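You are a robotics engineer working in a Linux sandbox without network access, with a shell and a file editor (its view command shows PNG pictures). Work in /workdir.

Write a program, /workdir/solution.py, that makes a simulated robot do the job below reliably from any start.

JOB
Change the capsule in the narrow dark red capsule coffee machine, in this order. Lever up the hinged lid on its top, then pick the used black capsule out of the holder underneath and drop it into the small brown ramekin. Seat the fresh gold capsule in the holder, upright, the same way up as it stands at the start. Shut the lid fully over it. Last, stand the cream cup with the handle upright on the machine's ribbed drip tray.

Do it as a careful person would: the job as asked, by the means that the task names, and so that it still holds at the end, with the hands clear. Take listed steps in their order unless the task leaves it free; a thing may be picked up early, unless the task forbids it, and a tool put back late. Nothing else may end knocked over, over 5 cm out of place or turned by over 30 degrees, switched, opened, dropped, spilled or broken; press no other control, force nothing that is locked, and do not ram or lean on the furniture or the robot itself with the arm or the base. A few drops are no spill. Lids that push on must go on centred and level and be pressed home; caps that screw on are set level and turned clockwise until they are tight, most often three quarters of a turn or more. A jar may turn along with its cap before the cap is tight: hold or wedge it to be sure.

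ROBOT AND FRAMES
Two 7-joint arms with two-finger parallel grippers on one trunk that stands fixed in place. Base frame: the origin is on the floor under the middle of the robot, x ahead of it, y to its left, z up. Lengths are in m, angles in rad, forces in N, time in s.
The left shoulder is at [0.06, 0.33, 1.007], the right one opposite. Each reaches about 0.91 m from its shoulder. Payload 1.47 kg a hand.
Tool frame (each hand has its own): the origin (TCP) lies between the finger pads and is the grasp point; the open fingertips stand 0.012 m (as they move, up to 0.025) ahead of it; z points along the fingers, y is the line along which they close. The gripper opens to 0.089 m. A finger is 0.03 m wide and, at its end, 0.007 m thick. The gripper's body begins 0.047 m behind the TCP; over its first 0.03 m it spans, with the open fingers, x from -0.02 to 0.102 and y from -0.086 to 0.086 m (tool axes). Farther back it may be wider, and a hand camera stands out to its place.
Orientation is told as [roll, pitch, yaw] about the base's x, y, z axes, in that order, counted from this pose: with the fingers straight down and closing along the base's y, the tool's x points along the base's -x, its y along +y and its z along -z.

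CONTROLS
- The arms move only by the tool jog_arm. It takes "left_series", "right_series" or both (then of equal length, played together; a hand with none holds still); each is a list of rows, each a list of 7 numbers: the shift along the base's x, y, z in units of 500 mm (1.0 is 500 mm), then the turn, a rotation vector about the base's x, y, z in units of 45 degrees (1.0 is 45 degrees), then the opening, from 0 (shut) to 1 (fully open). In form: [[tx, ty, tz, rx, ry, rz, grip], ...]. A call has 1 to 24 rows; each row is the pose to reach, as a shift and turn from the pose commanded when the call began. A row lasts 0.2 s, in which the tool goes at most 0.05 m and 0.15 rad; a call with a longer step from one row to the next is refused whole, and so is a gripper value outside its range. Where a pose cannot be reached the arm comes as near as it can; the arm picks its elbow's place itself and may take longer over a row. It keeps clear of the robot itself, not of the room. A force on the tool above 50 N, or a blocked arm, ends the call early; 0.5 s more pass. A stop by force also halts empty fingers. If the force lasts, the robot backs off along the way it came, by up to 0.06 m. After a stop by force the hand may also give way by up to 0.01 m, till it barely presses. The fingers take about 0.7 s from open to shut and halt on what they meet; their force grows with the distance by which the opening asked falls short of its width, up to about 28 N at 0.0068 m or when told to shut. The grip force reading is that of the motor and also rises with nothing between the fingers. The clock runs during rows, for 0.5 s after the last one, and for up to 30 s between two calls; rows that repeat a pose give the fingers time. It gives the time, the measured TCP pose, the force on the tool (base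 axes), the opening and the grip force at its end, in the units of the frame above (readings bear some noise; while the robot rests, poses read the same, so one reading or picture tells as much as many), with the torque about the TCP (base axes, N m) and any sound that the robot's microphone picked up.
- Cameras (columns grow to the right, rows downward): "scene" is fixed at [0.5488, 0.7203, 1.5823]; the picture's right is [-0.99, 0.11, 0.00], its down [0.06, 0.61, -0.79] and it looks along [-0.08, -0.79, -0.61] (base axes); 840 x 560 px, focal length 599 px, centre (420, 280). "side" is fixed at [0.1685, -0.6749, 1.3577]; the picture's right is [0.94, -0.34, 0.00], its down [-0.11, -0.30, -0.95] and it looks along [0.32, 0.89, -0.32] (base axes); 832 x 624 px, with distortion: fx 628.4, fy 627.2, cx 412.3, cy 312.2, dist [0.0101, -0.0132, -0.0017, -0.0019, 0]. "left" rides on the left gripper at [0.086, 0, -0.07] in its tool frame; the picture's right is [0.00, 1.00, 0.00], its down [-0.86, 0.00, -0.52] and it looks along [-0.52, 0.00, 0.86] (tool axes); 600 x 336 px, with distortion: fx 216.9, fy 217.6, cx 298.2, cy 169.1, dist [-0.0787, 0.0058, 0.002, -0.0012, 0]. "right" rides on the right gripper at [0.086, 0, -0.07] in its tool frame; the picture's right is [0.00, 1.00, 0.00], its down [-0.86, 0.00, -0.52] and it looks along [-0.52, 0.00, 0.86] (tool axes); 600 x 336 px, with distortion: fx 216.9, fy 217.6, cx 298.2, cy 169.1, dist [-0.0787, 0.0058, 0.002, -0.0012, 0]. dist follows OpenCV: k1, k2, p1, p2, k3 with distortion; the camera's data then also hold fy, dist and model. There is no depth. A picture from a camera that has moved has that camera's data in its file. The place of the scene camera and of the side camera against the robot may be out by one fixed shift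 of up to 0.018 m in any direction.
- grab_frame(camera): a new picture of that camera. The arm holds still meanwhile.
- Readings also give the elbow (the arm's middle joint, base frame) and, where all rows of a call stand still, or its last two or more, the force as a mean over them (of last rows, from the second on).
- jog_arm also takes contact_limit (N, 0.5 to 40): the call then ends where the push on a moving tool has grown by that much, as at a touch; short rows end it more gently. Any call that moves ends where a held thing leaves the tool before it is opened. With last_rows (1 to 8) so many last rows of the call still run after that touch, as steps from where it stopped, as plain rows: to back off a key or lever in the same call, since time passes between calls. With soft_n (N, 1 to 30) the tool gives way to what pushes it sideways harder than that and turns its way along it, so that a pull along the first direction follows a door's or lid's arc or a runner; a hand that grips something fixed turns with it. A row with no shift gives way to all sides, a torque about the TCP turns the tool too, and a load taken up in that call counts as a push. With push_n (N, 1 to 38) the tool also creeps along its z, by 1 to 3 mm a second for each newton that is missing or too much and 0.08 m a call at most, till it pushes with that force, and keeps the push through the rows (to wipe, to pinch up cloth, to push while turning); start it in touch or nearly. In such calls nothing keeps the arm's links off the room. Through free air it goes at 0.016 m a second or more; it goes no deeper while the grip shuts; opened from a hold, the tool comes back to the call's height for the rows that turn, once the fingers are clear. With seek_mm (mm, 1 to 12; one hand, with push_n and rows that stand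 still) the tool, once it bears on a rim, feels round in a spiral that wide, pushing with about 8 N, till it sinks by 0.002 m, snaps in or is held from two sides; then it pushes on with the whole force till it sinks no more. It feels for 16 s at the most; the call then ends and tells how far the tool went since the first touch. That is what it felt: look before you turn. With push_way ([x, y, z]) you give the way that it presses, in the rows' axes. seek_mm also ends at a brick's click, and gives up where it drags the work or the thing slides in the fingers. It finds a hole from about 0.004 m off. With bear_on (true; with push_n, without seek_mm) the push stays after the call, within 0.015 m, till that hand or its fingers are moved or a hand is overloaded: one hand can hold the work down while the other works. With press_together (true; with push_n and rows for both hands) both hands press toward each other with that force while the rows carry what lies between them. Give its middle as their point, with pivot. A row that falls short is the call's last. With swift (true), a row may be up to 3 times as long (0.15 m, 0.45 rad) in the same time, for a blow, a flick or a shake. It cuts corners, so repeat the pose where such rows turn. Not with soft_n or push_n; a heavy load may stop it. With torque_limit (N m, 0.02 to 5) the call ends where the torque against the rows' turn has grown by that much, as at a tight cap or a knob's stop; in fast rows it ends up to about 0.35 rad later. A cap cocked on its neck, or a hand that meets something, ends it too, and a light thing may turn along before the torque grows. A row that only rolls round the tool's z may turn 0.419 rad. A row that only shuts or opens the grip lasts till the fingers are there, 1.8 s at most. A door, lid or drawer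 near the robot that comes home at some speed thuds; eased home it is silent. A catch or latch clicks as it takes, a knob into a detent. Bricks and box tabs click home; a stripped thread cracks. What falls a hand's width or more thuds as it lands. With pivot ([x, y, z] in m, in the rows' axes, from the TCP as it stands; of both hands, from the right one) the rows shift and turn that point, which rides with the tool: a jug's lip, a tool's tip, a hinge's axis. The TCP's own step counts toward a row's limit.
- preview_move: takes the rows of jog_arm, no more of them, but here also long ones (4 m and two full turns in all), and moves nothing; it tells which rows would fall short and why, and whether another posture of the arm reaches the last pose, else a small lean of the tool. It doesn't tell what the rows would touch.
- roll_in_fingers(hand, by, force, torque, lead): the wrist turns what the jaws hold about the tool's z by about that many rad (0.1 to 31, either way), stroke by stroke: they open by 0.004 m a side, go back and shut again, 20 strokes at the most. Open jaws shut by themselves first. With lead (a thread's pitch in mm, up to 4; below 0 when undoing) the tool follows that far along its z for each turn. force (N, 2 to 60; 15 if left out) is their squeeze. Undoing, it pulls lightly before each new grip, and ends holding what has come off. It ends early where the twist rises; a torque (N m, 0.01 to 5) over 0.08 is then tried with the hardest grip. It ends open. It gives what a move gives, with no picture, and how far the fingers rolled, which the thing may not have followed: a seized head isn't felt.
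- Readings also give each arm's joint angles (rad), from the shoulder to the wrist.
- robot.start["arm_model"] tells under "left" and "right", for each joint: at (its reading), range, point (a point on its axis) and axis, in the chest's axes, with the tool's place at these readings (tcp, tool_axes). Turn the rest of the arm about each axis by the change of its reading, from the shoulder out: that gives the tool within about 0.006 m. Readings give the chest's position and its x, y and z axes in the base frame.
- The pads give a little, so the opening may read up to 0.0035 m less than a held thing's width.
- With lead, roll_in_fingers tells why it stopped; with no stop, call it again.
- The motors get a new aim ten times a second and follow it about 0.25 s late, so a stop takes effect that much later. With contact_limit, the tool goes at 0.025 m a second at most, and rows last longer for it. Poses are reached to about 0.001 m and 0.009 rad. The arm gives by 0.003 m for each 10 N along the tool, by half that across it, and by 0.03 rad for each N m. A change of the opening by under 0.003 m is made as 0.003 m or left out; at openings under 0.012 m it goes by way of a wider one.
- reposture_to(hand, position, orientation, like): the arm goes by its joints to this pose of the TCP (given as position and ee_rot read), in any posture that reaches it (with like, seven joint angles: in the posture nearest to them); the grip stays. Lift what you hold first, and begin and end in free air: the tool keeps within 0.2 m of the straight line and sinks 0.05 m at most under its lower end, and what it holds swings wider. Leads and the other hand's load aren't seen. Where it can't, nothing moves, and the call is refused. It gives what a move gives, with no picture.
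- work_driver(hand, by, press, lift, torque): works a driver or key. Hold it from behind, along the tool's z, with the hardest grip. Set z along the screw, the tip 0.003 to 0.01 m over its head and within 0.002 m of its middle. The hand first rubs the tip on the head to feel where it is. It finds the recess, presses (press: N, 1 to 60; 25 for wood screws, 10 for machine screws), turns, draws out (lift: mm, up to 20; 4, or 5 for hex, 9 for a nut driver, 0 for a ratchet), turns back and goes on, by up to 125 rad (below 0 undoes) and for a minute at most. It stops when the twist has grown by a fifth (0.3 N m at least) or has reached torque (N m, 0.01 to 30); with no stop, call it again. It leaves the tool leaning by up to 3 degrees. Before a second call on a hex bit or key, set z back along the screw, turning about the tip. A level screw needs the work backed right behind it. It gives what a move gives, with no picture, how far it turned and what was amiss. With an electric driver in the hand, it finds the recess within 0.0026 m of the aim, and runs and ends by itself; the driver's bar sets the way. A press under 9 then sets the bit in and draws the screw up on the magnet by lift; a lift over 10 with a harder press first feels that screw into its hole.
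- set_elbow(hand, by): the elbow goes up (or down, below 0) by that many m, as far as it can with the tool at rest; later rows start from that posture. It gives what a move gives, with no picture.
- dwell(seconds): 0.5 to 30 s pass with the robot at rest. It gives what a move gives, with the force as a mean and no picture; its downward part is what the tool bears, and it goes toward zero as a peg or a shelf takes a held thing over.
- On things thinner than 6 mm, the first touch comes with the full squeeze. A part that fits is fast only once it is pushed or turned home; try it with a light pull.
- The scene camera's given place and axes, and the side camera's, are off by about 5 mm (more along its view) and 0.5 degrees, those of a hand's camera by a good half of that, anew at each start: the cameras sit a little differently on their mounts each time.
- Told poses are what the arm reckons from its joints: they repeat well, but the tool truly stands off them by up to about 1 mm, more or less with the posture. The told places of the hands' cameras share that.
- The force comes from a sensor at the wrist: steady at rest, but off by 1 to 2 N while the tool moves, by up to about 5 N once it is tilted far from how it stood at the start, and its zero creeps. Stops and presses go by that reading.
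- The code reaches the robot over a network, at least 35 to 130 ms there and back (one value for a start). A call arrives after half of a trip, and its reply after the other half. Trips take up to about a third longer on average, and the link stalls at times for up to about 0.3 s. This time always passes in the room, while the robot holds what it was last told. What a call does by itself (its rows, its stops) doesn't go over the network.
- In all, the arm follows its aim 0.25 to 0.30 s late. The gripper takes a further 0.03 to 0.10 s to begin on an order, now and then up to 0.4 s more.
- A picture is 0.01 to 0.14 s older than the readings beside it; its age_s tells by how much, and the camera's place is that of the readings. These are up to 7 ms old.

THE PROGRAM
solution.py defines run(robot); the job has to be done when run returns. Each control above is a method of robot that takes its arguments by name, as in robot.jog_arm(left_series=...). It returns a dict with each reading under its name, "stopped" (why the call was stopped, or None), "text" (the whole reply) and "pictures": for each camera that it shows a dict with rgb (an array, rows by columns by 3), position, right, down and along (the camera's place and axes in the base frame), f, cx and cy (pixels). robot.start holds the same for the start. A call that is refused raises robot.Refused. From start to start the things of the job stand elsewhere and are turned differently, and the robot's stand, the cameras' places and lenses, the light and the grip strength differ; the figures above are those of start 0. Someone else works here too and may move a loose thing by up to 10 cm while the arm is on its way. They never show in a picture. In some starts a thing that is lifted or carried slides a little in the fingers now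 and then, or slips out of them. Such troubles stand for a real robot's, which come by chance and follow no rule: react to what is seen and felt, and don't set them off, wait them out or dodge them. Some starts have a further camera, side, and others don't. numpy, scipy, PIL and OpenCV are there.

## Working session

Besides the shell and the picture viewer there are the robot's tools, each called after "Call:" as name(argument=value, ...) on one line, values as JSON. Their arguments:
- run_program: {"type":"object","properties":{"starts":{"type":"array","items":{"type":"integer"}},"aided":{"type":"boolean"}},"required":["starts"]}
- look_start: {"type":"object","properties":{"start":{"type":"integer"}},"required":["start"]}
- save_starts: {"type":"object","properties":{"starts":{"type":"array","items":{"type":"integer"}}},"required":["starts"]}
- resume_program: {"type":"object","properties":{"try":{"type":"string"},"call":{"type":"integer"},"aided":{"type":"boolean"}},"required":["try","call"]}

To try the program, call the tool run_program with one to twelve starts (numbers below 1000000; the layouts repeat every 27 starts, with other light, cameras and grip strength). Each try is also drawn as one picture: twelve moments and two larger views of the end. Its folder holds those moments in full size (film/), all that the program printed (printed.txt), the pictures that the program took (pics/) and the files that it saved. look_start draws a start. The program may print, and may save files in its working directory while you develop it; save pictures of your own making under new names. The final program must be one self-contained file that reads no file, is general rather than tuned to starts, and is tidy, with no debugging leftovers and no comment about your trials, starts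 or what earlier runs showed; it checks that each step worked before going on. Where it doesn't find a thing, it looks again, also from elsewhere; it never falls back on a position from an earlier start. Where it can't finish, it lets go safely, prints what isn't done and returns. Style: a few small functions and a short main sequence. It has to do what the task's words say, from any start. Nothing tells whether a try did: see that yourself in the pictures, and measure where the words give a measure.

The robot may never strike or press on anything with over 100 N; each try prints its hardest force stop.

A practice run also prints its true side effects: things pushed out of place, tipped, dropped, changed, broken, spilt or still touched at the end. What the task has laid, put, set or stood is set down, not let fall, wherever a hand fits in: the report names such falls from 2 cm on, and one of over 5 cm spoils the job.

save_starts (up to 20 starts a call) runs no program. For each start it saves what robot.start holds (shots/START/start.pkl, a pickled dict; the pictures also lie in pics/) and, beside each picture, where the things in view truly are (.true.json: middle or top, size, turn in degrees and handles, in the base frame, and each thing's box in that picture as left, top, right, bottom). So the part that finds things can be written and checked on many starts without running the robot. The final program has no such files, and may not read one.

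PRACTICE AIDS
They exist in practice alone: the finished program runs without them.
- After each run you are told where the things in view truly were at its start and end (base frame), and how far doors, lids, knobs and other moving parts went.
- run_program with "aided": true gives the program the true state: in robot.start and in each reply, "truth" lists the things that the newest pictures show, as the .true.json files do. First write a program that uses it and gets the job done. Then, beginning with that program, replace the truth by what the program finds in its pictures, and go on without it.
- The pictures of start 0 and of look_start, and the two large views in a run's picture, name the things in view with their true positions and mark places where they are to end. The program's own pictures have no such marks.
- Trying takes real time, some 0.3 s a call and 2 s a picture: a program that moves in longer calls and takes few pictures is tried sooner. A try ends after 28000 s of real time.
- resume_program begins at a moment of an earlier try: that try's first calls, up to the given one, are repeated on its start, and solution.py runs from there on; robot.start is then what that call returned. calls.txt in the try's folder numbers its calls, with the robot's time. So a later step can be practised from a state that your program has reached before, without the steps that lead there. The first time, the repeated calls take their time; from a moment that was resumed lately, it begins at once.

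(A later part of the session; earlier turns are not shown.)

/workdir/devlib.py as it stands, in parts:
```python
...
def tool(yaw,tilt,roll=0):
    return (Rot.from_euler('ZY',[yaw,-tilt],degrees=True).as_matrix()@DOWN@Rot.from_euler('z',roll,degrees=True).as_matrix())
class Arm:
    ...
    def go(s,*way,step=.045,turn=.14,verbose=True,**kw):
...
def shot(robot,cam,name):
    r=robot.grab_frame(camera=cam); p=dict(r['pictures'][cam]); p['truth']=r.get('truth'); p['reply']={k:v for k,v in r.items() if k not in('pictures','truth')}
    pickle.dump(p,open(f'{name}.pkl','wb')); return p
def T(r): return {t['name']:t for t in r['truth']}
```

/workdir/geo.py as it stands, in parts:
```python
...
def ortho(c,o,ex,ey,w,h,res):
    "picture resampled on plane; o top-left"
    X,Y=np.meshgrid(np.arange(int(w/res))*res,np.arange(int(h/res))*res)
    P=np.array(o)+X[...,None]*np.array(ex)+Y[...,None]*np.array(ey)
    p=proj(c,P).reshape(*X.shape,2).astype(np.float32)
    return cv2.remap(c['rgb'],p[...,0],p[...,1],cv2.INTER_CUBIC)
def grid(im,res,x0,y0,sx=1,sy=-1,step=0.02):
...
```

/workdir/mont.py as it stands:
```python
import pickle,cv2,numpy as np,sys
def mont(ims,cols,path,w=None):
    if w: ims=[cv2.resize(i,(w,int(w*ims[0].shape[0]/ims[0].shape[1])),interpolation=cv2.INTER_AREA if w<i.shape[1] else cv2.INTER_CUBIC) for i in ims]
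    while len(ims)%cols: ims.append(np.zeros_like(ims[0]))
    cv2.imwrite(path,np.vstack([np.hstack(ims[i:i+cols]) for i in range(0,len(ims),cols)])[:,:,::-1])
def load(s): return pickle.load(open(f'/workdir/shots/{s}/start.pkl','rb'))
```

Call:
run_program(starts=[1], aided=true)

```text
start 1: the program ran to its end; ended at 11 s after 14 calls; force stops 0; side effects: none; picture: runs/003_start1/film.png
truly, at the start (base frame, m): capsule machine lid middle [0.623, 0.09, 1.097], turned to -0.0 degrees (shut 0.0, open 80.0); ramekin middle [0.391, 0.012, 0.881], turned 68.0 degrees; coffee capsule middle [0.46, 0.235, 0.877], turned 180.0 degrees; capsule holder top [0.635, 0.09, 1.065], turned -90.0 degrees; breakfast cup middle [0.479, -0.139, 0.898], turned -61.0 degrees; capsule machine drip tray top [0.622, 0.09, 0.88], turned -90.0 degrees
truly, at the end (base frame, m): capsule machine lid middle [0.623, 0.09, 1.097], turned to -0.0 degrees (shut 0.0, open 80.0); ramekin middle [0.391, 0.012, 0.881], turned 68.0 degrees; coffee capsule middle [0.46, 0.235, 0.877], turned 180.0 degrees; capsule holder top [0.635, 0.09, 1.065], turned -90.0 degrees; breakfast cup middle [0.479, -0.139, 0.898], turned -61.0 degrees; capsule machine drip tray top [0.622, 0.09, 0.88], turned -90.0 degrees; capsule machine power switch middle [0.68, 0.05, 1.0], turned to 0.0 degrees (shut 0.0, open 50.0); capsule dish middle [0.5, 0.24, 0.871], turned 180.0 degrees; capsule coffee machine middle [0.723, 0.09, 0.972], turned -90.0 degrees; long coffee button middle [0.76, 0.054, 1.091], slid to -0.0 (shut 0.0, open 0.003); espresso button middle [0.76, 0.126, 1.091], slid to -0.0 (shut 0.0, open 0.003); blender speed dial middle [0.627, 0.39, 0.945], turned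 to 0.0 degrees (shut 0.0, open 120.0); clear water tank middle [0.843, 0.09, 0.972], turned -90.0 degrees; blender jug middle [0.72, 0.365, 1.113], turned -90.0 degrees; coffee jug middle [0.672, -0.23, 0.966], turned -180.0 degrees; blender drive middle [0.72, 0.39, 1.006], turned to 0.0 degrees (shut 0.0, open 180.0)
truly, parts that move: capsule machine lid turns from 0 (shut) to 80 (open) degrees: -0 at the start, -0 to -0 on the way, -0 at the end; espresso button slides from 0 (shut) to 3 (open) mm: -0 at the start, -0 to -0 on the way, -0 at the end; long coffee button slides from 0 (shut) to 3 (open) mm: -0 at the start, -0 to -0 on the way, -0 at the end; capsule machine power switch turns from 0 (shut) to 50 (open) degrees: 0 at the start, 0 to 0 on the way, 0 at the end; coffee machine lid turns from 0 (shut) to 100 (open) degrees: -0 at the start, -0 to -0 on the way, -0 at the end; blender drive turns from 0 (shut) to 180 (open) degrees: 0 at the start, 0 to 0 on the way, 0 at the end; blender speed dial turns from 0 (shut) to 120 (open) degrees: 0 at the start, 0 to 0 on the way, 0 at the end
 'axis': [0.0, 1.0, 0.0], 'pivot': [0.678, 0.09, 1.092], 'now': -0.0, 'shut_open': [0.0, 80.0]}, {'name': 'ramekin', 'centre': [0.391, 0.012, 0.881], 'size': [0.082, 0.082, 0.042], 'yaw': 68.0, 'tilt': 0, 'foot_top_z': [0.86, 0.902]}, {'name': 'coffee capsule', 'centre': [0.46, 0.235, 0.877], 'size': [0.037, 0.035, 0.027], 'yaw': 180.0, 'tilt': 0, 'foot_top_z': [0.864, 0.891]}, {'name': 'capsule holder', 'top': [0.635, 0.09, 1.065], 'size': [0.044, 0.044], 'yaw': -90.0}, {'name': 'breakfast cup', 'centre': [0.479, -0.139, 0.898], 'size': [0.132, 0.095, 0.077], 'yaw': -61.0, 'tilt': 0, 'foot_top_z': [0.86, 0.937]}, {'name': 'capsule machine drip tray', 'top': [0.622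, 0.09, 0.88], 'size': [0.1, 0.11], 'yaw': -90.0}, {'name': 'capsule machine power switch', 'centre': [0.68, 0.05, 1.0], 'handles': [[0.674, 0.05, 0.995]], 'moves': 'turns', 'axis': [0.0, -1.0, 0.0], 'pivot': [0.69, 0.05, 0.995], 'now': 0.0, 'shut_open': [0.0, 50.0]}, {'name': 'capsule dish', 'centre': [0.5, 0.24, 0.871], 'size': [0.14, 0.14, 0.021], 'yaw': 180.0, 'tilt': 0, 'foot_top_z': [0.86, 0.881]}, {'name': 'capsule coffee machine', 'centre': [0.723, 0.09, 0.972], 'size': [0.13, 0.335, 0.225], 'yaw': -90.0, 'tilt': 0, 'foot_top_z': [0.86, 1.085]}, {'name': 'long coffee button', 'centre': [0.76, 0.054, 1.091], 'handles': [[0.76, 0.054, 1.094]], 'moves': 'slides', 'axis': [0.0, 0.0, -1.0], 'now': -0.0, 'shut_open': [0.0, 0.003]}, {'name': 'espresso button', 'centre': [0.76, 0.126, 1.091], 'handles': [[0.76, 0.126, 1.094]], 'moves': 'slides', 'axis': [0.0, 0.0, -1.0], 'now': -0.0, 'shut_open': [0.0, 0.003]}, {'name': 'blender speed dial', 'centre': [0.627, 0.39, 0.945], 'handles': [[0.628, 0.39, 0.945]], 'moves': 'turns', 'axis': [1.0, 0.0, -0.06], 'pivot': [0.639, 0.39, 0.944], 'now': 0.0, 'shut_open': [0.0, 120.0]}, {'name': 'clear water tank', 'centre': [0.843, 0.09, 0.972], 'size': [0.084, 0.08, 0.2], 'yaw': -90.0, 'tilt': 0, 'foot_top_z': [0.872, 1.072]}, {'name': 'blender jug', 'centre': [0.72, 0.365, 1.113], 'size': [0.19, 0.136, 0.205], 'yaw': -90.0, 'tilt': 0, 'foot_top_z': [1.01, 1.215], 'handles': [[0.72, 0.282, 1.137]]}, {'name': 'coffee jug', 'centre': [0.672, -0.23, 0.966], 'size': [0.173, 0.128, 0.132], 'yaw': -180.0, 'tilt': 0, 'foot_top_z': [0.899, 1.032], 'handles': [[0.596, -0.23, 0.977]]}, {'name': 'blender drive', 'centre': [0.72, 0.39, 1.006], 'moves': 'turns', 'axis': [0.0, 0.0, 1.0], 'pivot': [0.72, 0.39, 1.011], 'now': 0.0, 'shut_open': [0.0,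 180.0]}], 'pictures': {}}
```

```bash
cd /workdir; ls runs runs/003_start1 runs/003_start1/*/; cut -c1-700 runs/003_start1/printed.txt; cat runs/003_start1/calls.txt | cut -c1-150 | head -5
```

```text
runs:
003_start1

runs/003_start1:
calls.txt
film
film.png
m0.pkl
m1.pkl
m2.pkl
m3.pkl
m4.pkl
pics
printed.txt
solution.py

runs/003_start1/film/:
00_0s.png
01_0s.png
02_6s.png
03_6s.png
04_6s.png
05_6s.png
06_11s.png
07_11s.png
08_11s.png
09_11s.png
10_11s.png
11_11s.png

runs/003_start1/pics/:
000_left.json
000_left.png
000_right.json
000_right.png
000_scene.json
000_scene.png
000_side.json
000_side.png
004_left.json
004_left.png
007_left.json
007_left.png
010_left.json
010_left.png
012_left.json
012_left.png
015_left.json
015_left.png
/workdir/runs/003_start1 True
right t 1.6 p [ 0.2996 -0.3     1.2994] err [-0.4 -0.  -0.6] 0.3 F [ 0.1  0.4 -0.1] gap 0.0888 0.1 q [ 0.58 -0.47 -0.23  1.43 -0.12  2.16 -2.83] None []
t: 1.6
left_position: [0.2867, 0.1436, 1.3112]
left_ee_rot: [0.0, 0.0, -0.002]
left_ft_force: [0.1, 0.1, 0.2]
left_torque: [-0.02, 0.02, 0.0]
left_finger_gap: 0.0888
left_gripper_force: 0.1
left_joint angles: [0.731, -0.26, -0.028, 1.243, -0.009, 2.159, -2.443]
left_elbow: [0.043, 0.347, 1.304]
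right_position: [0.2996, -0.3, 1.2994]
right_ee_rot: [0.002, 0.002, -0.002]
right_ft_force: [0.1, 0.4, -0.1]
right_torque: [-0.04, 0.01, 0.0]
right_finger_gap: 0.0888
right_gripper_force: 0.1
right_joint angles: [0.579, -0.468, -0.229, 1.433, -0.12, 2.162, -2.833]
right_elbow: [-0.0061, -0.3869, 1.2921]
right joints allow a turn about the tool's z of: [6.283, -1.396]
chest position: [-0.0, 0.0003, 1.0071]
chest axes: [[1.0, 0.0, 0.0], [0.0, 1.0, -0.0001], [0.0, 0.0001, 1.0]]
['stopped', 'text', 't', 'left_position', 'left_ee_rot', 'left_ft_force', 'left_torque', 'left_finger_gap', 'left_gripper_force', 'left_joint angles', 'left_elbow', 'right_position', 'right_ee_rot', 'right_ft_force', 'right_torque', 'right_finger_gap', 'right_gripper_force', 'right_joint angles', 'right_elbow', "right joints allow a turn about the tool's z of", 'chest position', 'chest axes', 'truth', 'pictures'] []
left t 3.5 p [0.4724 0.1036 1.2749] err [-62.6  13.6   9.9] 0.2 F [ 0.  -0.1  0.1] gap 0.0888 0.1 q [ 0.53  0.48 -0.09  0.4   0.06  2.27 -2.66] None []
left t 4.5 p [0.5246 0.0988 1.2348] err [-70.4   8.8  49.8] 0.1 F [ 0.3  0.2 -0.1] gap 0.0888 0.0 q [ 0.47  0.56 -0.04  0.42  0.02  2.16 -2.69] None []
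left t 6.0 p [0.575  0.0895 1.1344] err [ 0.  -0.5 -0.6] 0.2 F [ 0.1 -0.1 -0.2] gap 0.0888 0.1 q [ 0.42  0.41  0.02  1.01 -0.01  1.72 -2.7 ] None []
left t 7.2 p [0.5746 0.09   1.1847] err [-0.4  0.  -0.3] 0.2 F [ 0.   0.2 -0.1] gap 0.0888 0.0 q [ 0.43  0.66  0.03  0.44 -0.02  2.04 -2.7 ] None []
left t 8.0 p [0.5743 0.09   1.1835] err [-50.7   0.   -1.5] 15.0 F [ 0.1 -0.1  0. ] gap 0.0888 0.2 q [ 0.43  0.66  0.03  0.44 -0.02  2.04 -2.7 ] None []
left t 9.7 p [0.4947 0.0897 1.1453] err [-0.3 -0.3  0.3] 0.4 F [-0.1 -0.1 -0.1] gap 0.0888 0.1 q [ 0.51 -0.27  0.09  1.99 -0.32  1.   -2.41] None []
left t 11.2 p [0.4946 0.0897 1.0254] err [-0.4 -0.3  0.4] 0.5 F [ 0.2 -0.3  0. ] gap 0.0888 0.1 q [ 0.17 -0.34  0.38  2.48 -1.24  0.37 -1.48] None []
{'stopped': None, 'text': 'left hand would fall short: row 2 (row 2: the arm is stretched; short by 0.038 m and 0.0 rad; no clear posture reaches the last pose from here)', 'left hand would fall short': 'row 2 (row 2: the arm is stretched; short by 0.038 m and 0.0 rad; no clear posture reaches the last pose from here)', 'truth': [{'name': 'capsule machine lid', 'centre': [0.623, 0.09, 1.097], 'handles': [[0.565, 0.09, 1.098]], 'moves': 'turns', 'axis': [0.0, 1.0, 0.0], 'pivot': [0.678, 0.09, 1.092], 'now': -0.0, 'shut_open': [0.0, 80.0]}, {'name': 'ramekin', 'centre': [0.391, 0.012, 0.881], 'size': [0.082, 0.082, 0.042], 'yaw': 68.0, 'tilt': 0, 'foot_top_z': [0.86, 0.902]}, {'name': 'coffee 
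1 1.6 s jog_arm
2 3.5 s jog_arm
3 4.5 s jog_arm
4 4.6 s grab_frame
5 6.0 s jog_arm
```

```bash
cd /workdir; cat > t.py <<'E'
from mont import *
from geo import *
P=[pickle.load(open(f'runs/003_start1/m{i}.pkl','rb')) for i in range(5)]
H=np.array([.635,.09,0])
mont([P[i]['rgb'][::-1,::-1] for i in (0,1,3,4)],2,'v/a.png',840)
o=[grid(ortho(P[1],H+[.08,.08,1.098],[0,-1,0],[-1,0,0],.16,.18,.0003),.0003,.08,.08,sx=-1,step=.01),
grid(ortho(P[2],H+[.08,.08,1.109],[0,-1,0],[-1,0,0],.16,.18,.0003),.0003,.08,.08,sx=-1,step=.01),
grid(ortho(P[4],H+[.0,.08,0.88]+[.08,0,0],[0,-1,0],[-1,0,0],.16,.18,.0003),.0003,.08,.08,sx=-1,step=.01)]
a=cv2.imread('v/a.png')[:,:,::-1];b=np.hstack(o);b=cv2.resize(b,(a.shape[1],int(b.shape[0]*a.shape[1]/b.shape[1])))
cv2.imwrite('v/a.png',np.vstack([a,b])[:,:,::-1])
E
python3 t.py
```

```text
(no output)
```

View /workdir/v/a.png

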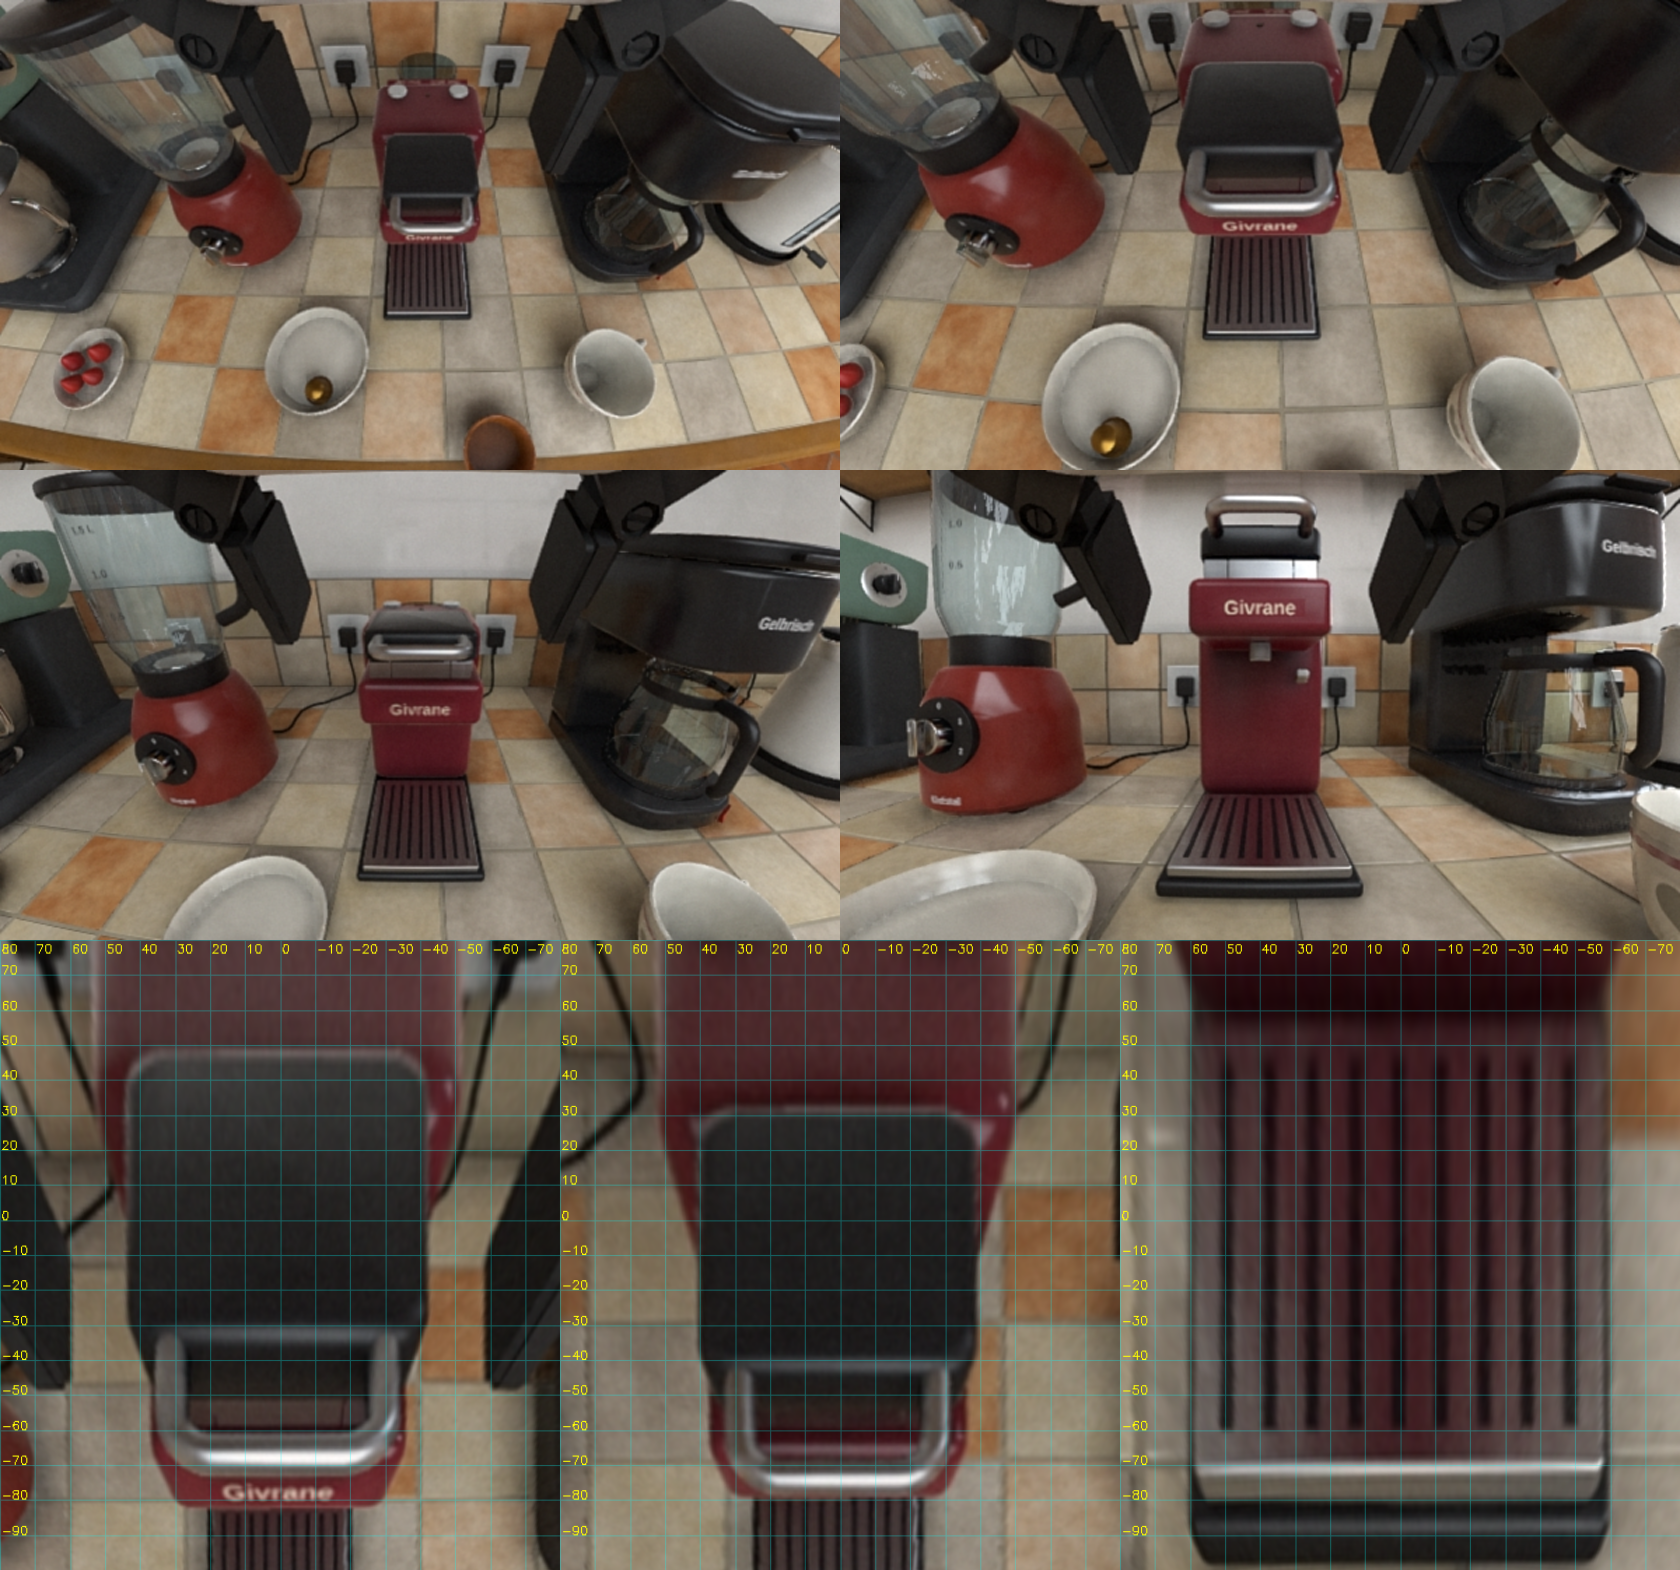

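```bash
cd /workdir; cat > e.py <<'E'
def run(robot):
    t=T(robot.start); H=np.array(t['capsule holder']['top']); L=Arm(robot,'left'); R=Arm(robot,'right')
    R.go(([.3,-.3,1.3],))
    piv=H+[.043,0,.027]
    def lid(a,back=0):
        bar=piv+Rot.from_euler('y',a,degrees=True).apply([-.113,0,.006]); Q=tool(0,75-a*.55,-90)
        return bar-Q[:,2]*(.011+back),Q
    L.go((H+[-.2,0,.1],tool(0,40,0)),(*lid(0,.06),.35)); shot(robot,'left','m0'); 
    L.go((*lid(0),.35)); shot(robot,'side','s0')
    L.go((*lid(0),0))
    for a in range(4,81,4):
        r=L.go(lid(a)); print(a,T(r)['capsule machine lid']['now'],r['text'].split('\n')[-1][:80])
    L.go((*lid(80),.35)); L.go(lid(80,.05)); shot(robot,'side','s1');shot(robot,'scene','s2')
    L.go((H+[-.1,0,.12],tool(0,25,0),1))
    r=L.go((H+[-.05,0,.11],tool(0,5,0),1)); shot(robot,'left','m1')
    r=L.go((H+[-.03,0,.08],tool(0,15,0),1)); p=shot(robot,'left','m2')
    r=L.go((H+[-.03,0,.05],tool(0,30,0),1)); p=shot(robot,'left','m3')
    print([x for x in p['truth'] if 'caps' in x['name']])
E
cat devlib.py e.py > solution.py
```

```text
(no output)
```

Call:
run_program(starts=[1], aided=true)

```text
start 1: the program ran to its end; ended at 36 s after 37 calls; force stops 0; side effects: water tank was pushed out of place; picture: runs/004_start1/film.png
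truly, at the start (base frame, m): capsule machine lid middle [0.623, 0.09, 1.097], turned to -0.0 degrees (shut 0.0, open 80.0); ramekin middle [0.391, 0.012, 0.881], turned 68.0 degrees; coffee capsule middle [0.46, 0.235, 0.877], turned 180.0 degrees; capsule holder top [0.635, 0.09, 1.065], turned -90.0 degrees; breakfast cup middle [0.479, -0.139, 0.898], turned -61.0 degrees; capsule machine drip tray top [0.622, 0.09, 0.88], turned -90.0 degrees
truly, at the end (base frame, m): capsule machine lid middle [0.639, 0.087, 1.097], turned to -0.0 degrees (shut 0.0, open 80.0); ramekin middle [0.391, 0.012, 0.881], turned 68.0 degrees; coffee capsule middle [0.46, 0.235, 0.877], turned 180.0 degrees; capsule holder top [0.651, 0.087, 1.065], turned -91.0 degrees; breakfast cup middle [0.479, -0.139, 0.898], turned -61.0 degrees; capsule machine drip tray top [0.638, 0.087, 0.88], turned -91.0 degrees; capsule machine power switch middle [0.695, 0.046, 1.0], turned to 0.8 degrees (shut 0.0, open 50.0); espresso button middle [0.776, 0.121, 1.091], slid to -0.0 (shut 0.0, open 0.003); long coffee button middle [0.775, 0.049, 1.091], slid to -0.0 (shut 0.0, open 0.003); capsule coffee machine middle [0.738, 0.086, 0.972], turned -91.0 degrees; capsule dish middle [0.5, 0.24, 0.871], turned 180.0 degrees; blender jug middle [0.72, 0.365, 1.113], turned -90.0 degrees; blender lid middle [0.72, 0.39, 1.222], turned -90.0 degrees; blender drive middle [0.72, 0.39, 1.006], turned to 0.0 degrees (shut 0.0, open 180.0); blender speed dial middle [0.627, 0.39, 0.945], turned to 0.0 degrees (shut 0.0, open 120.0); coffee machine lid middle [0.738, -0.23, 1.166], turned to -0.0 degrees (shut 0.0, open 100.0)
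truly, parts that move: capsule machine lid turns from 0 (shut) to 80 (open) degrees: -0 at the start, -0 to 0.1 on the way, -0 at the end; capsule machine power switch turns from 0 (shut) to 50 (open) degrees: 0 at the start, 0 to 0.8 on the way, 0.8 at the end; espresso button slides from 0 (shut) to 3 (open) mm: -0 at the start, -0 to -0 on the way, -0 at the end; long coffee button slides from 0 (shut) to 3 (open) mm: -0 at the start, -0 to -0 on the way, -0 at the end; blender speed dial turns from 0 (shut) to 120 (open) degrees: 0 at the start, 0 to 0 on the way, 0 at the end; blender drive turns from 0 (shut) to 180 (open) degrees: 0 at the start, 0 to 0 on the way, 0 at the end; coffee machine lid turns from 0 (shut) to 100 (open) degrees: -0 at the start, -0 to -0 on the way, -0 at the end
[1.0, 0.0, -0.0003], [0.0, 1.0, -0.0001], [0.0003, 0.0001, 1.0]]
left t 23.7 p [0.6475 0.0881 1.2197] err [-3.  -1.9  7.4] 1.0 F [-4.9  1.1 -6.4] gap 0.0099 28.1 q [-0.14  0.25  0.76  1.29 -0.5   1.17 -0.94] None []
76 0.0 chest axes: [[1.0, 0.0, 0.0], [0.0, 1.0, -0.0001], [0.0, 0.0001, 1.0]]
left t 24.5 p [0.6592 0.0884 1.2141] err [ 0.6 -1.6  0.3] 0.6 F [-4.8  0.2 -6.8] gap 0.0099 28.0 q [-0.08  0.35  0.74  1.16 -0.54  1.27 -0.96] None []
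80 0.0 chest axes: [[1.0, 0.0, 0.0], [0.0, 1.0, -0.0001], [0.0, 0.0001, 1.0]]
left t 26.3 p [0.6572 0.086  1.2139] err [-1.4 -4.   0.1] 0.8 F [-6.2  0.1 -6. ] gap 0.0324 4.3 q [-0.07  0.35  0.75  1.16 -0.54  1.27 -0.95] None []
left t 28.1 p [0.6363 0.0913 1.2494] err [ 3.4  1.3 -7.2] 1.1 F [-0.1 -0.4  0. ] gap 0.0312 0.1 q [-0.04  0.32  0.74  1.07 -0.53  1.39 -0.98] None []
left t 32.1 p [0.5348 0.0892 1.1862] err [-0.2 -0.8  1.2] 0.3 F [ 0.2 -0.5  0.1] gap 0.0888 0.1 q [-0.27 -0.12  0.76  1.65 -0.13  1.2  -2.61] None []
left t 33.5 p [0.5856 0.0904 1.1747] err [ 0.6  0.4 -0.3] 0.4 F [ 0.4 -0.2 -0.7] gap 0.0888 0.1 q [ 0.03  0.53  0.78  0.84 -0.44  1.82 -2.53] None []
left t 34.6 p [0.6046 0.0904 1.1459] err [-0.4  0.4  0.9] 0.5 F [ 0.   0.  -0.2] gap 0.0888 0.0 q [-0.2   0.35  0.87  1.27 -0.42  1.43 -2.5 ] None []
left t 35.8 p [0.6051 0.0904 1.1161] err [0.1 0.4 1.1] 0.5 F [ 0.  -0.4  0. ] gap 0.0888 0.0 q [-0.36  0.07  0.88  1.74 -0.37  0.92 -2.47] None []
[{'name': 'capsule machine lid', 'centre': [0.639, 0.087, 1.097], 'handles': [[0.581, 0.088, 1.098]], 'moves': 'turns', 'axis': [0.01, 1.0, 0.0], 'pivot': [0.694, 0.086, 1.092], 'now': -0.0, 'shut_open': [0.0, 80.0]}, {'name': 'coffee capsule', 'centre': [0.46, 0.235, 0.877], 'size': [0.037, 0.035, 0.027], 'yaw': 180.0, 'tilt': 0, 'foot_top_z': [0.864, 0.891]}, {'name': 'capsule holder', 'top': [0.651, 0.087, 1.065], 'size': [0.044, 0.044], 'yaw': -91.0}, {'name': 'capsule machine drip tray', 'top': [0.638, 0.087, 0.88], 'size': [0.1, 0.11], 'yaw': -91.0}, {'name': 'capsule machine power switch', 'centre': [0.695, 0.046, 1.0], 'handles': [[0.689, 0.046, 0.995]], 'moves': 'turns', 'axis': [-0.01, -1.0, 0.0], 'pivot': [0.705, 0.046, 0.995], 'now': 0.8, 'shut_open': [0.0, 50.0]}, {'name': 'capsule coffee machine', 'centre':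 [0.738, 0.086, 0.972], 'size': [0.13, 0.335, 0.225], 'yaw': -91.0, 'tilt': 0, 'foot_top_z': [0.86, 1.085]}, {'name': 'capsule dish', 'centre': [0.5, 0.24, 0.871], 'size': [0.14, 0.14, 0.021], 'yaw': 180.0, 'tilt': 0, 'foot_top_z': [0.86, 0.881]}]
```

```bash
cd /workdir; cut -c1-170 runs/004_start1/printed.txt | sed 's/chest axes.*//' | head -34
```

```text
right t 1.6 p [ 0.2996 -0.3     1.2994] err [-0.4 -0.  -0.6] 0.3 F [ 0.1  0.4 -0.1] gap 0.0888 0.1 q [ 0.58 -0.47 -0.23  1.43 -0.12  2.16 -2.83] None []
left t 5.7 p [0.4964 0.0904 1.1161] err [-0.   0.4 -0.3] 0.2 F [ 0.  -0.3  0.3] gap 0.0315 0.0 q [-0.59 -0.92  0.96  2.58 -0.7  -0.12 -0.16] None []
left t 6.7 p [0.5544 0.0896 1.1008] err [ 0.  -0.4 -0. ] 0.3 F [-0.1 -0.9  0.6] gap 0.0315 0.1 q [-0.92 -0.9   1.16  2.46 -0.66 -0.26 -0.13] None []
left t 8.0 p [0.5549 0.0899 1.1012] err [ 0.5 -0.1  0.4] 0.3 F [ 1.3 -0.2  2.3] gap 0.0096 28.0 q [-0.93 -0.9   1.16  2.46 -0.66 -0.27 -0.13] None []
left t 8.8 p [0.5552 0.0904 1.102 ] err [ 0.   0.4 -7.1] 0.4 F [  0.3  -1.5 -15.6] gap 0.0099 27.9 q [-0.88 -0.81  1.14  2.44 -0.7  -0.2  -0.16] None []
4 0.1 
left t 9.6 p [0.5589 0.0927 1.1085] err [ 2.3  2.7 -8.8] 0.9 F [  6.9  -0.5 -20.9] gap 0.0096 28.2 q [-0.81 -0.7   1.09  2.4  -0.73 -0.11 -0.22] None []
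8 0.1 
left t 10.4 p [0.5575 0.0903 1.1259] err [-1.   0.3  0.5] 0.7 F [  3.3  -0.6 -18.9] gap 0.0096 27.5 q [-0.7  -0.61  1.01  2.36 -0.74  0.01 -0.27] None []
12 0.1 
left t 11.3 p [0.5601 0.0904 1.1334] err [-0.9  0.4  0. ] 0.4 F [  2.2  -0.2 -18. ] gap 0.0096 27.6 q [-0.61 -0.54  0.96  2.33 -0.73  0.09 -0.34] None []
16 0.1 
left t 12.1 p [0.5626 0.0908 1.1427] err [-1.4  0.8  1.6] 0.3 F [  3.   -0.8 -19.7] gap 0.0099 27.9 q [-0.51 -0.47  0.88  2.28 -0.7   0.18 -0.42] None []
20 0.1 
left t 12.9 p [0.5657 0.091  1.1522] err [-1.8  1.   3.6] 0.3 F [  3.1  -0.3 -18.8] gap 0.0096 27.1 q [-0.44 -0.42  0.83  2.24 -0.66  0.25 -0.49] None []
24 0.1 
left t 13.7 p [0.5707 0.0909 1.1576] err [-0.9  0.9  1.7] 0.4 F [  5.   -0.8 -20.3] gap 0.0099 28.2 q [-0.37 -0.37  0.78  2.19 -0.61  0.32 -0.57] None []
28 0.1 
left t 14.5 p [0.5753 0.091  1.1641] err [-0.8  1.   1.2] 0.3 F [  4.5  -0.3 -20.9] gap 0.0096 28.3 q [-0.33 -0.33  0.75  2.14 -0.56  0.38 -0.63] None []
32 0.1 
left t 15.3 p [0.5804 0.0913 1.17  ] err [-0.7  1.3  0.4] 0.2 F [  4.5  -1.  -21. ] gap 0.0099 27.4 q [-0.29 -0.29  0.72  2.09 -0.52  0.44 -0.7 ] None []
36 0.1 
left t 16.1 p [0.5858 0.0914 1.1757] err [-0.7  1.4 -0.2] 0.2 F [  4.   -0.6 -20.7] gap 0.0096 27.9 q [-0.27 -0.25  0.71  2.04 -0.48  0.5  -0.74] None []
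40 0.1 
left t 17.1 p [0.592  0.0914 1.1815] err [-0.4  1.4 -0.3] 0.4 F [  4.3  -0.6 -20.9] gap 0.0099 27.7 q [-0.26 -0.21  0.7   1.97 -0.45  0.58 -0.79] None []
44 0.1 
left t 18.0 p [0.5979 0.0915 1.1866] err [-0.7  1.5 -0.7] 0.4 F [  4.5  -0.7 -21.7] gap 0.0096 27.9 q [-0.25 -0.17  0.7   1.9  -0.43  0.64 -0.83] None []
48 0.1 
left t 18.8 p [0.6049 0.0916 1.1924] err [-0.3  1.6  0.1] 0.4 F [  3.5  -0.5 -20.5] gap 0.0096 27.7 q [-0.24 -0.12  0.71  1.83 -0.42  0.72 -0.86] None []
52 0.1 
left t 19.6 p [0.6104 0.0902 1.1988] err [-1.7  0.2  1.9] 0.4 F [  2.6   0.1 -19.2] gap 0.0099 27.7 q [-0.24 -0.07  0.72  1.75 -0.42  0.79 -0.87] None []
56 0.1 
left t 20.4 p [0.6172 0.0893 1.2039] err [-2.1 -0.7  2.9] 0.5 F [  1.6   0.3 -18.1] gap 0.0099 28.1 q [-0.23 -0.01  0.73  1.67 -0.44  0.87 -0.88] None []
60 0.1 
```

View /workdir/runs/004_start1/film.png

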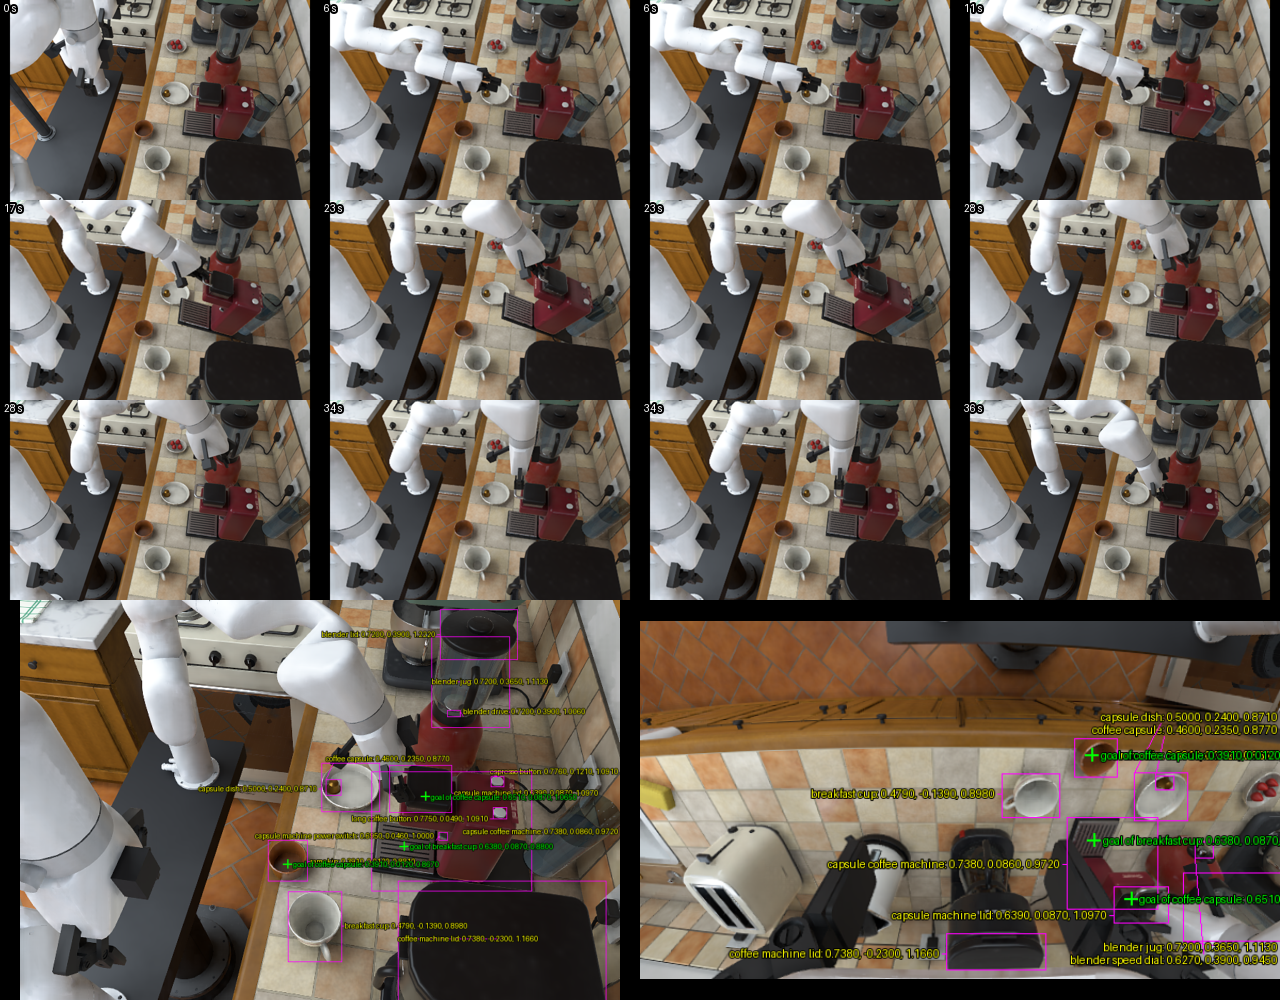

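```bash
cd /workdir; cat > e.py <<'E'
def run(robot):
    t=T(robot.start); H=np.array(t['capsule holder']['top']); H[2]=0; L=Arm(robot,'left'); R=Arm(robot,'right')
    R.go(([.3,-.3,1.3],),verbose=False)
    Q=tool(0,90,-90)
    def at(u,z,v=0,Q=Q): return (H+[u,v,z]-Q[:,2]*.025,Q,0)
    def probe(name,a,b):
        L.go(a,verbose=False); r=L.go(b,step=.002,contact_limit=2,verbose=False); print(name,L.mp+L.mR[:,2]*.025-H,L.F,r['stopped']); L.go(a,verbose=False)
    L.go((H+[-.2,0,1.17],tool(0,40,0)),at(-.11,1.08),verbose=False)
    probe('head front',at(-.075,1.048),at(-.04,1.048))
    L.go(at(-.1,1.06),at(-.1,1.078),verbose=False)
    probe('block front',at(-.06,1.078),at(-.025,1.078))
    probe('ledge',at(-.045,1.078),at(-.045,1.06))
    probe('bar under',at(-.045,1.078),at(-.045,1.1))
    shot(robot,'side','s0');shot(robot,'left','m0')
    probe('bar under tip',at(-.064,1.078),at(-.064,1.1))
    L.go(at(-.1,1.078),verbose=False)
    probe('bar front',at(-.09,1.098),at(-.06,1.098))
    L.go(at(-.1,1.078),at(-.045,1.077),verbose=False)
    for g in (.1,.15,.2,.25,.3,.35,.4):
        r=L.go((None,None,g)); print(T(r)['capsule machine lid']['now'],r['left_torque'],[l for l in r['text'].split('\n') if not l.startswith(('left','right','chest','t:'))])
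    shot(robot,'side','s1')
    for k in range(6):
        r=L.go((L.p+[0,0,.002],)); print(T(r)['capsule machine lid']['now'],r['left_torque'],[l for l in r['text'].split('\n') if not l.startswith(('left','right','chest','t:'))])
    shot(robot,'side','s2')
E
cat devlib.py e.py > solution.py
```

```text
(no output)
```

Call:
run_program(starts=[1], aided=true)

```text
start 1: the program ran to its end; ended at 51 s after 40 calls; force stops 0; side effects: capsule machine lid is still touched; picture: runs/005_start1/film.png
truly, at the start (base frame, m): capsule machine lid middle [0.623, 0.09, 1.097], turned to -0.0 degrees (shut 0.0, open 80.0); ramekin middle [0.391, 0.012, 0.881], turned 68.0 degrees; coffee capsule middle [0.46, 0.235, 0.877], turned 180.0 degrees; capsule holder top [0.635, 0.09, 1.065], turned -90.0 degrees; breakfast cup middle [0.479, -0.139, 0.898], turned -61.0 degrees; capsule machine drip tray top [0.622, 0.09, 0.88], turned -90.0 degrees
truly, at the end (base frame, m): capsule machine lid middle [0.624, 0.09, 1.097], turned to 0.0 degrees (shut 0.0, open 80.0); coffee capsule middle [0.638, 0.09, 1.078], turned 180.0 degrees; ramekin middle [0.391, 0.012, 0.881], turned 68.0 degrees; coffee capsule middle [0.46, 0.235, 0.877], turned 180.0 degrees; capsule holder top [0.636, 0.09, 1.065], turned -90.0 degrees; breakfast cup middle [0.479, -0.139, 0.898], turned -61.0 degrees; capsule machine drip tray top [0.623, 0.09, 0.88], turned -90.0 degrees; capsule machine power switch middle [0.681, 0.05, 1.0], turned to 0.1 degrees (shut 0.0, open 50.0); long coffee button middle [0.761, 0.054, 1.091], slid to -0.0 (shut 0.0, open 0.003); espresso button middle [0.761, 0.126, 1.091], slid to -0.0 (shut 0.0, open 0.003); capsule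 coffee machine middle [0.724, 0.09, 0.972], turned -90.0 degrees; capsule dish middle [0.5, 0.24, 0.871], turned 180.0 degrees; clear water tank middle [0.844, 0.09, 0.972], turned -90.0 degrees; blender jug middle [0.72, 0.365, 1.113], turned -90.0 degrees; blender speed dial middle [0.627, 0.39, 0.945], turned to 0.0 degrees (shut 0.0, open 120.0); blender drive middle [0.72, 0.39, 1.006], turned to 0.0 degrees (shut 0.0, open 180.0)
truly, parts that move: capsule machine lid turns from 0 (shut) to 80 (open) degrees: -0 at the start, -0 to 0.1 on the way, 0 at the end; capsule machine power switch turns from 0 (shut) to 50 (open) degrees: 0 at the start, 0 to 0.1 on the way, 0.1 at the end; long coffee button slides from 0 (shut) to 3 (open) mm: -0 at the start, -0 to -0 on the way, -0 at the end; espresso button slides from 0 (shut) to 3 (open) mm: -0 at the start, -0 to -0 on the way, -0 at the end; blender speed dial turns from 0 (shut) to 120 (open) degrees: 0 at the start, 0 to 0 on the way, 0 at the end; blender drive turns from 0 (shut) to 180 (open) degrees: 0 at the start, 0 to 0 on the way, 0 at the end
nt [-0.0733  0.0009  1.0972] [-0.2 -0.8  0.4] stopped in row 10 (left hand): the force on the tool changed by as much as was asked; the commanded pose now lies on the row's line, as far along as the tool got
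left t 36.6 p [0.5652 0.0897 1.0743] err [ 0.2 -0.3 -2.7] 0.5 F [ 0.  -0.3 -5.7] gap 0.0087 0.1 q [ 0.38 -0.13  0.26  2.41 -2.28  0.89  0.99] None []
0.0 [0.01, 0.05, 0.12] []
left t 38.5 p [0.565  0.0897 1.0726] err [ 0.  -0.3 -4.4] 0.4 F [-0.1 -0.9 -5.3] gap 0.012 0.0 q [ 0.38 -0.13  0.26  2.41 -2.28  0.9   0.99] None []
0.0 [0.01, 0.07, 0.11] []
left t 40.3 p [0.5648 0.0899 1.0709] err [-0.2 -0.1 -6.1] 0.4 F [-0.3 -0.9 -6.2] gap 0.0171 0.0 q [ 0.38 -0.12  0.27  2.41 -2.28  0.9   0.99] None []
0.0 [0.02, 0.04, 0.11] []
left t 41.8 p [0.5647 0.0899 1.0691] err [-0.3 -0.1 -7.9] 0.3 F [ 0.2 -0.9 -6.2] gap 0.0213 0.1 q [ 0.38 -0.12  0.27  2.42 -2.29  0.91  1.  ] None []
0.0 [0.02, 0.07, 0.12] []
left t 43.2 p [0.5651 0.0898 1.0673] err [ 0.1 -0.2 -9.7] 0.3 F [ 0.4 -1.  -6.4] gap 0.0255 0.1 q [ 0.38 -0.12  0.27  2.42 -2.29  0.92  1.  ] None []
0.0 [0.02, 0.1, 0.12] []
left t 44.6 p [0.5651 0.09   1.0658] err [ 0.   0.2 -1.5] 0.0 F [ 0.7 -1.  -6.9] gap 0.03 0.0 q [ 0.38 -0.11  0.27  2.42 -2.29  0.92  1.  ] None []
0.0 [0.03, 0.08, 0.1] []
left t 46.1 p [0.5656 0.0901 1.0634] err [ 0.5  0.3 -3.9] 0.1 F [ 0.9 -1.3 -7.1] gap 0.0345 0.0 q [ 0.38 -0.11  0.27  2.42 -2.29  0.92  1.01] None []
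0.0 [0.03, 0.08, 0.14] []
left t 47.0 p [0.5648 0.0912 1.0683] err [-0.3  1.4 -1. ] 0.9 F [  2.5  -1.  -17.5] gap 0.0333 0.2 q [ 0.37 -0.13  0.26  2.41 -2.28  0.89  0.98] None []
0.1 [-0.07, 0.1, 0.08] []
left t 47.8 p [0.5637 0.0896 1.0788] err [-1.4 -0.2  7.5] 0.3 F [-4.  -0.3 -7.5] gap 0.0363 0.0 q [ 0.38 -0.14  0.27  2.41 -2.28  0.9   0.98] None []
0.0 [-0.05, -0.27, 0.13] []
left t 48.6 p [0.5637 0.0889 1.083 ] err [-1.4 -0.9  9.7] 0.4 F [-2.6  0.  -6.7] gap 0.0372 0.1 q [ 0.38 -0.14  0.27  2.4  -2.27  0.89  0.97] None []
0.0 [-0.06, 0.03, 0.1] []
left t 49.4 p [0.5633 0.0886 1.0867] err [-0.4 -0.3  1.7] 0.2 F [-2.8  0.  -4.5] gap 0.0375 0.1 q [ 0.38 -0.15  0.27  2.4  -2.27  0.88  0.97] None []
0.0 [-0.06, 0.06, 0.12] []
left t 50.2 p [0.5633 0.0884 1.0897] err [-0.4 -0.5  2.7] 0.2 F [-4.3 -0.4 -3.2] gap 0.0381 0.0 q [ 0.38 -0.16  0.26  2.4  -2.26  0.88  0.96] None []
0.0 [-0.02, -0.04, 0.12] []
left t 51.1 p [0.5637 0.0883 1.0914] err [ 0.  -0.6  2.4] 0.2 F [-2.8 -0.7 -4.8] gap 0.0381 0.1 q [ 0.37 -0.16  0.26  2.4  -2.26  0.87  0.96] None []
0.0 [-0.02, 0.01, 0.09] []
```

```bash
cd /workdir; cut -c1-110 runs/005_start1/printed.txt | head -7; cat > t.py <<'E'
from mont import *
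from geo import *
P=[pickle.load(open(f'runs/005_start1/s{i}.pkl','rb')) for i in range(3)]
H=np.array([.635,.09,0])
o=[grid(ortho(p,H+[-.15,0.02,1.14],[1,0,0],[0,0,-1],.2,.13,.0003),.0003,-.15,1.14,step=.01) for p in P]
o.append(cv2.resize(pickle.load(open(f'runs/005_start1/m0.pkl','rb'))['rgb'],o[0].shape[1::-1]))
mont(o,2,'v/a.png');print(P[0]['position'])
E
python3 t.py
```

```text
head front [-0.0442 -0.0001  1.0486] [ 0.  -0.5  0.1] stopped in row 18 (left hand): the force on the tool cha
block front [-0.0389 -0.0003  1.078 ] [-0.6 -0.8  0.3] stopped in row 13 (left hand): the force on the tool ch
ledge [-0.0452  0.0004  1.0593] [ 0.3 -0.7  0.2] None
bar under [-0.0452  0.0002  1.0795] [ 0.  -1.  -1.5] stopped in row 4 (left hand): the force on the tool chang
bar under tip [-0.0648 -0.0001  1.0833] [-2.8 -0.3  1.2] stopped in row 4 (left hand): the force on the tool c
bar front [-0.0733  0.0009  1.0972] [-0.2 -0.8  0.4] stopped in row 10 (left hand): the force on the tool chan
left t 36.6 p [0.5652 0.0897 1.0743] err [ 0.2 -0.3 -2.7] 0.5 F [ 0.  -0.3 -5.7] gap 0.0087 0.1 q [ 0.38 -0.13
[0.4383 0.7829 1.3813]
```

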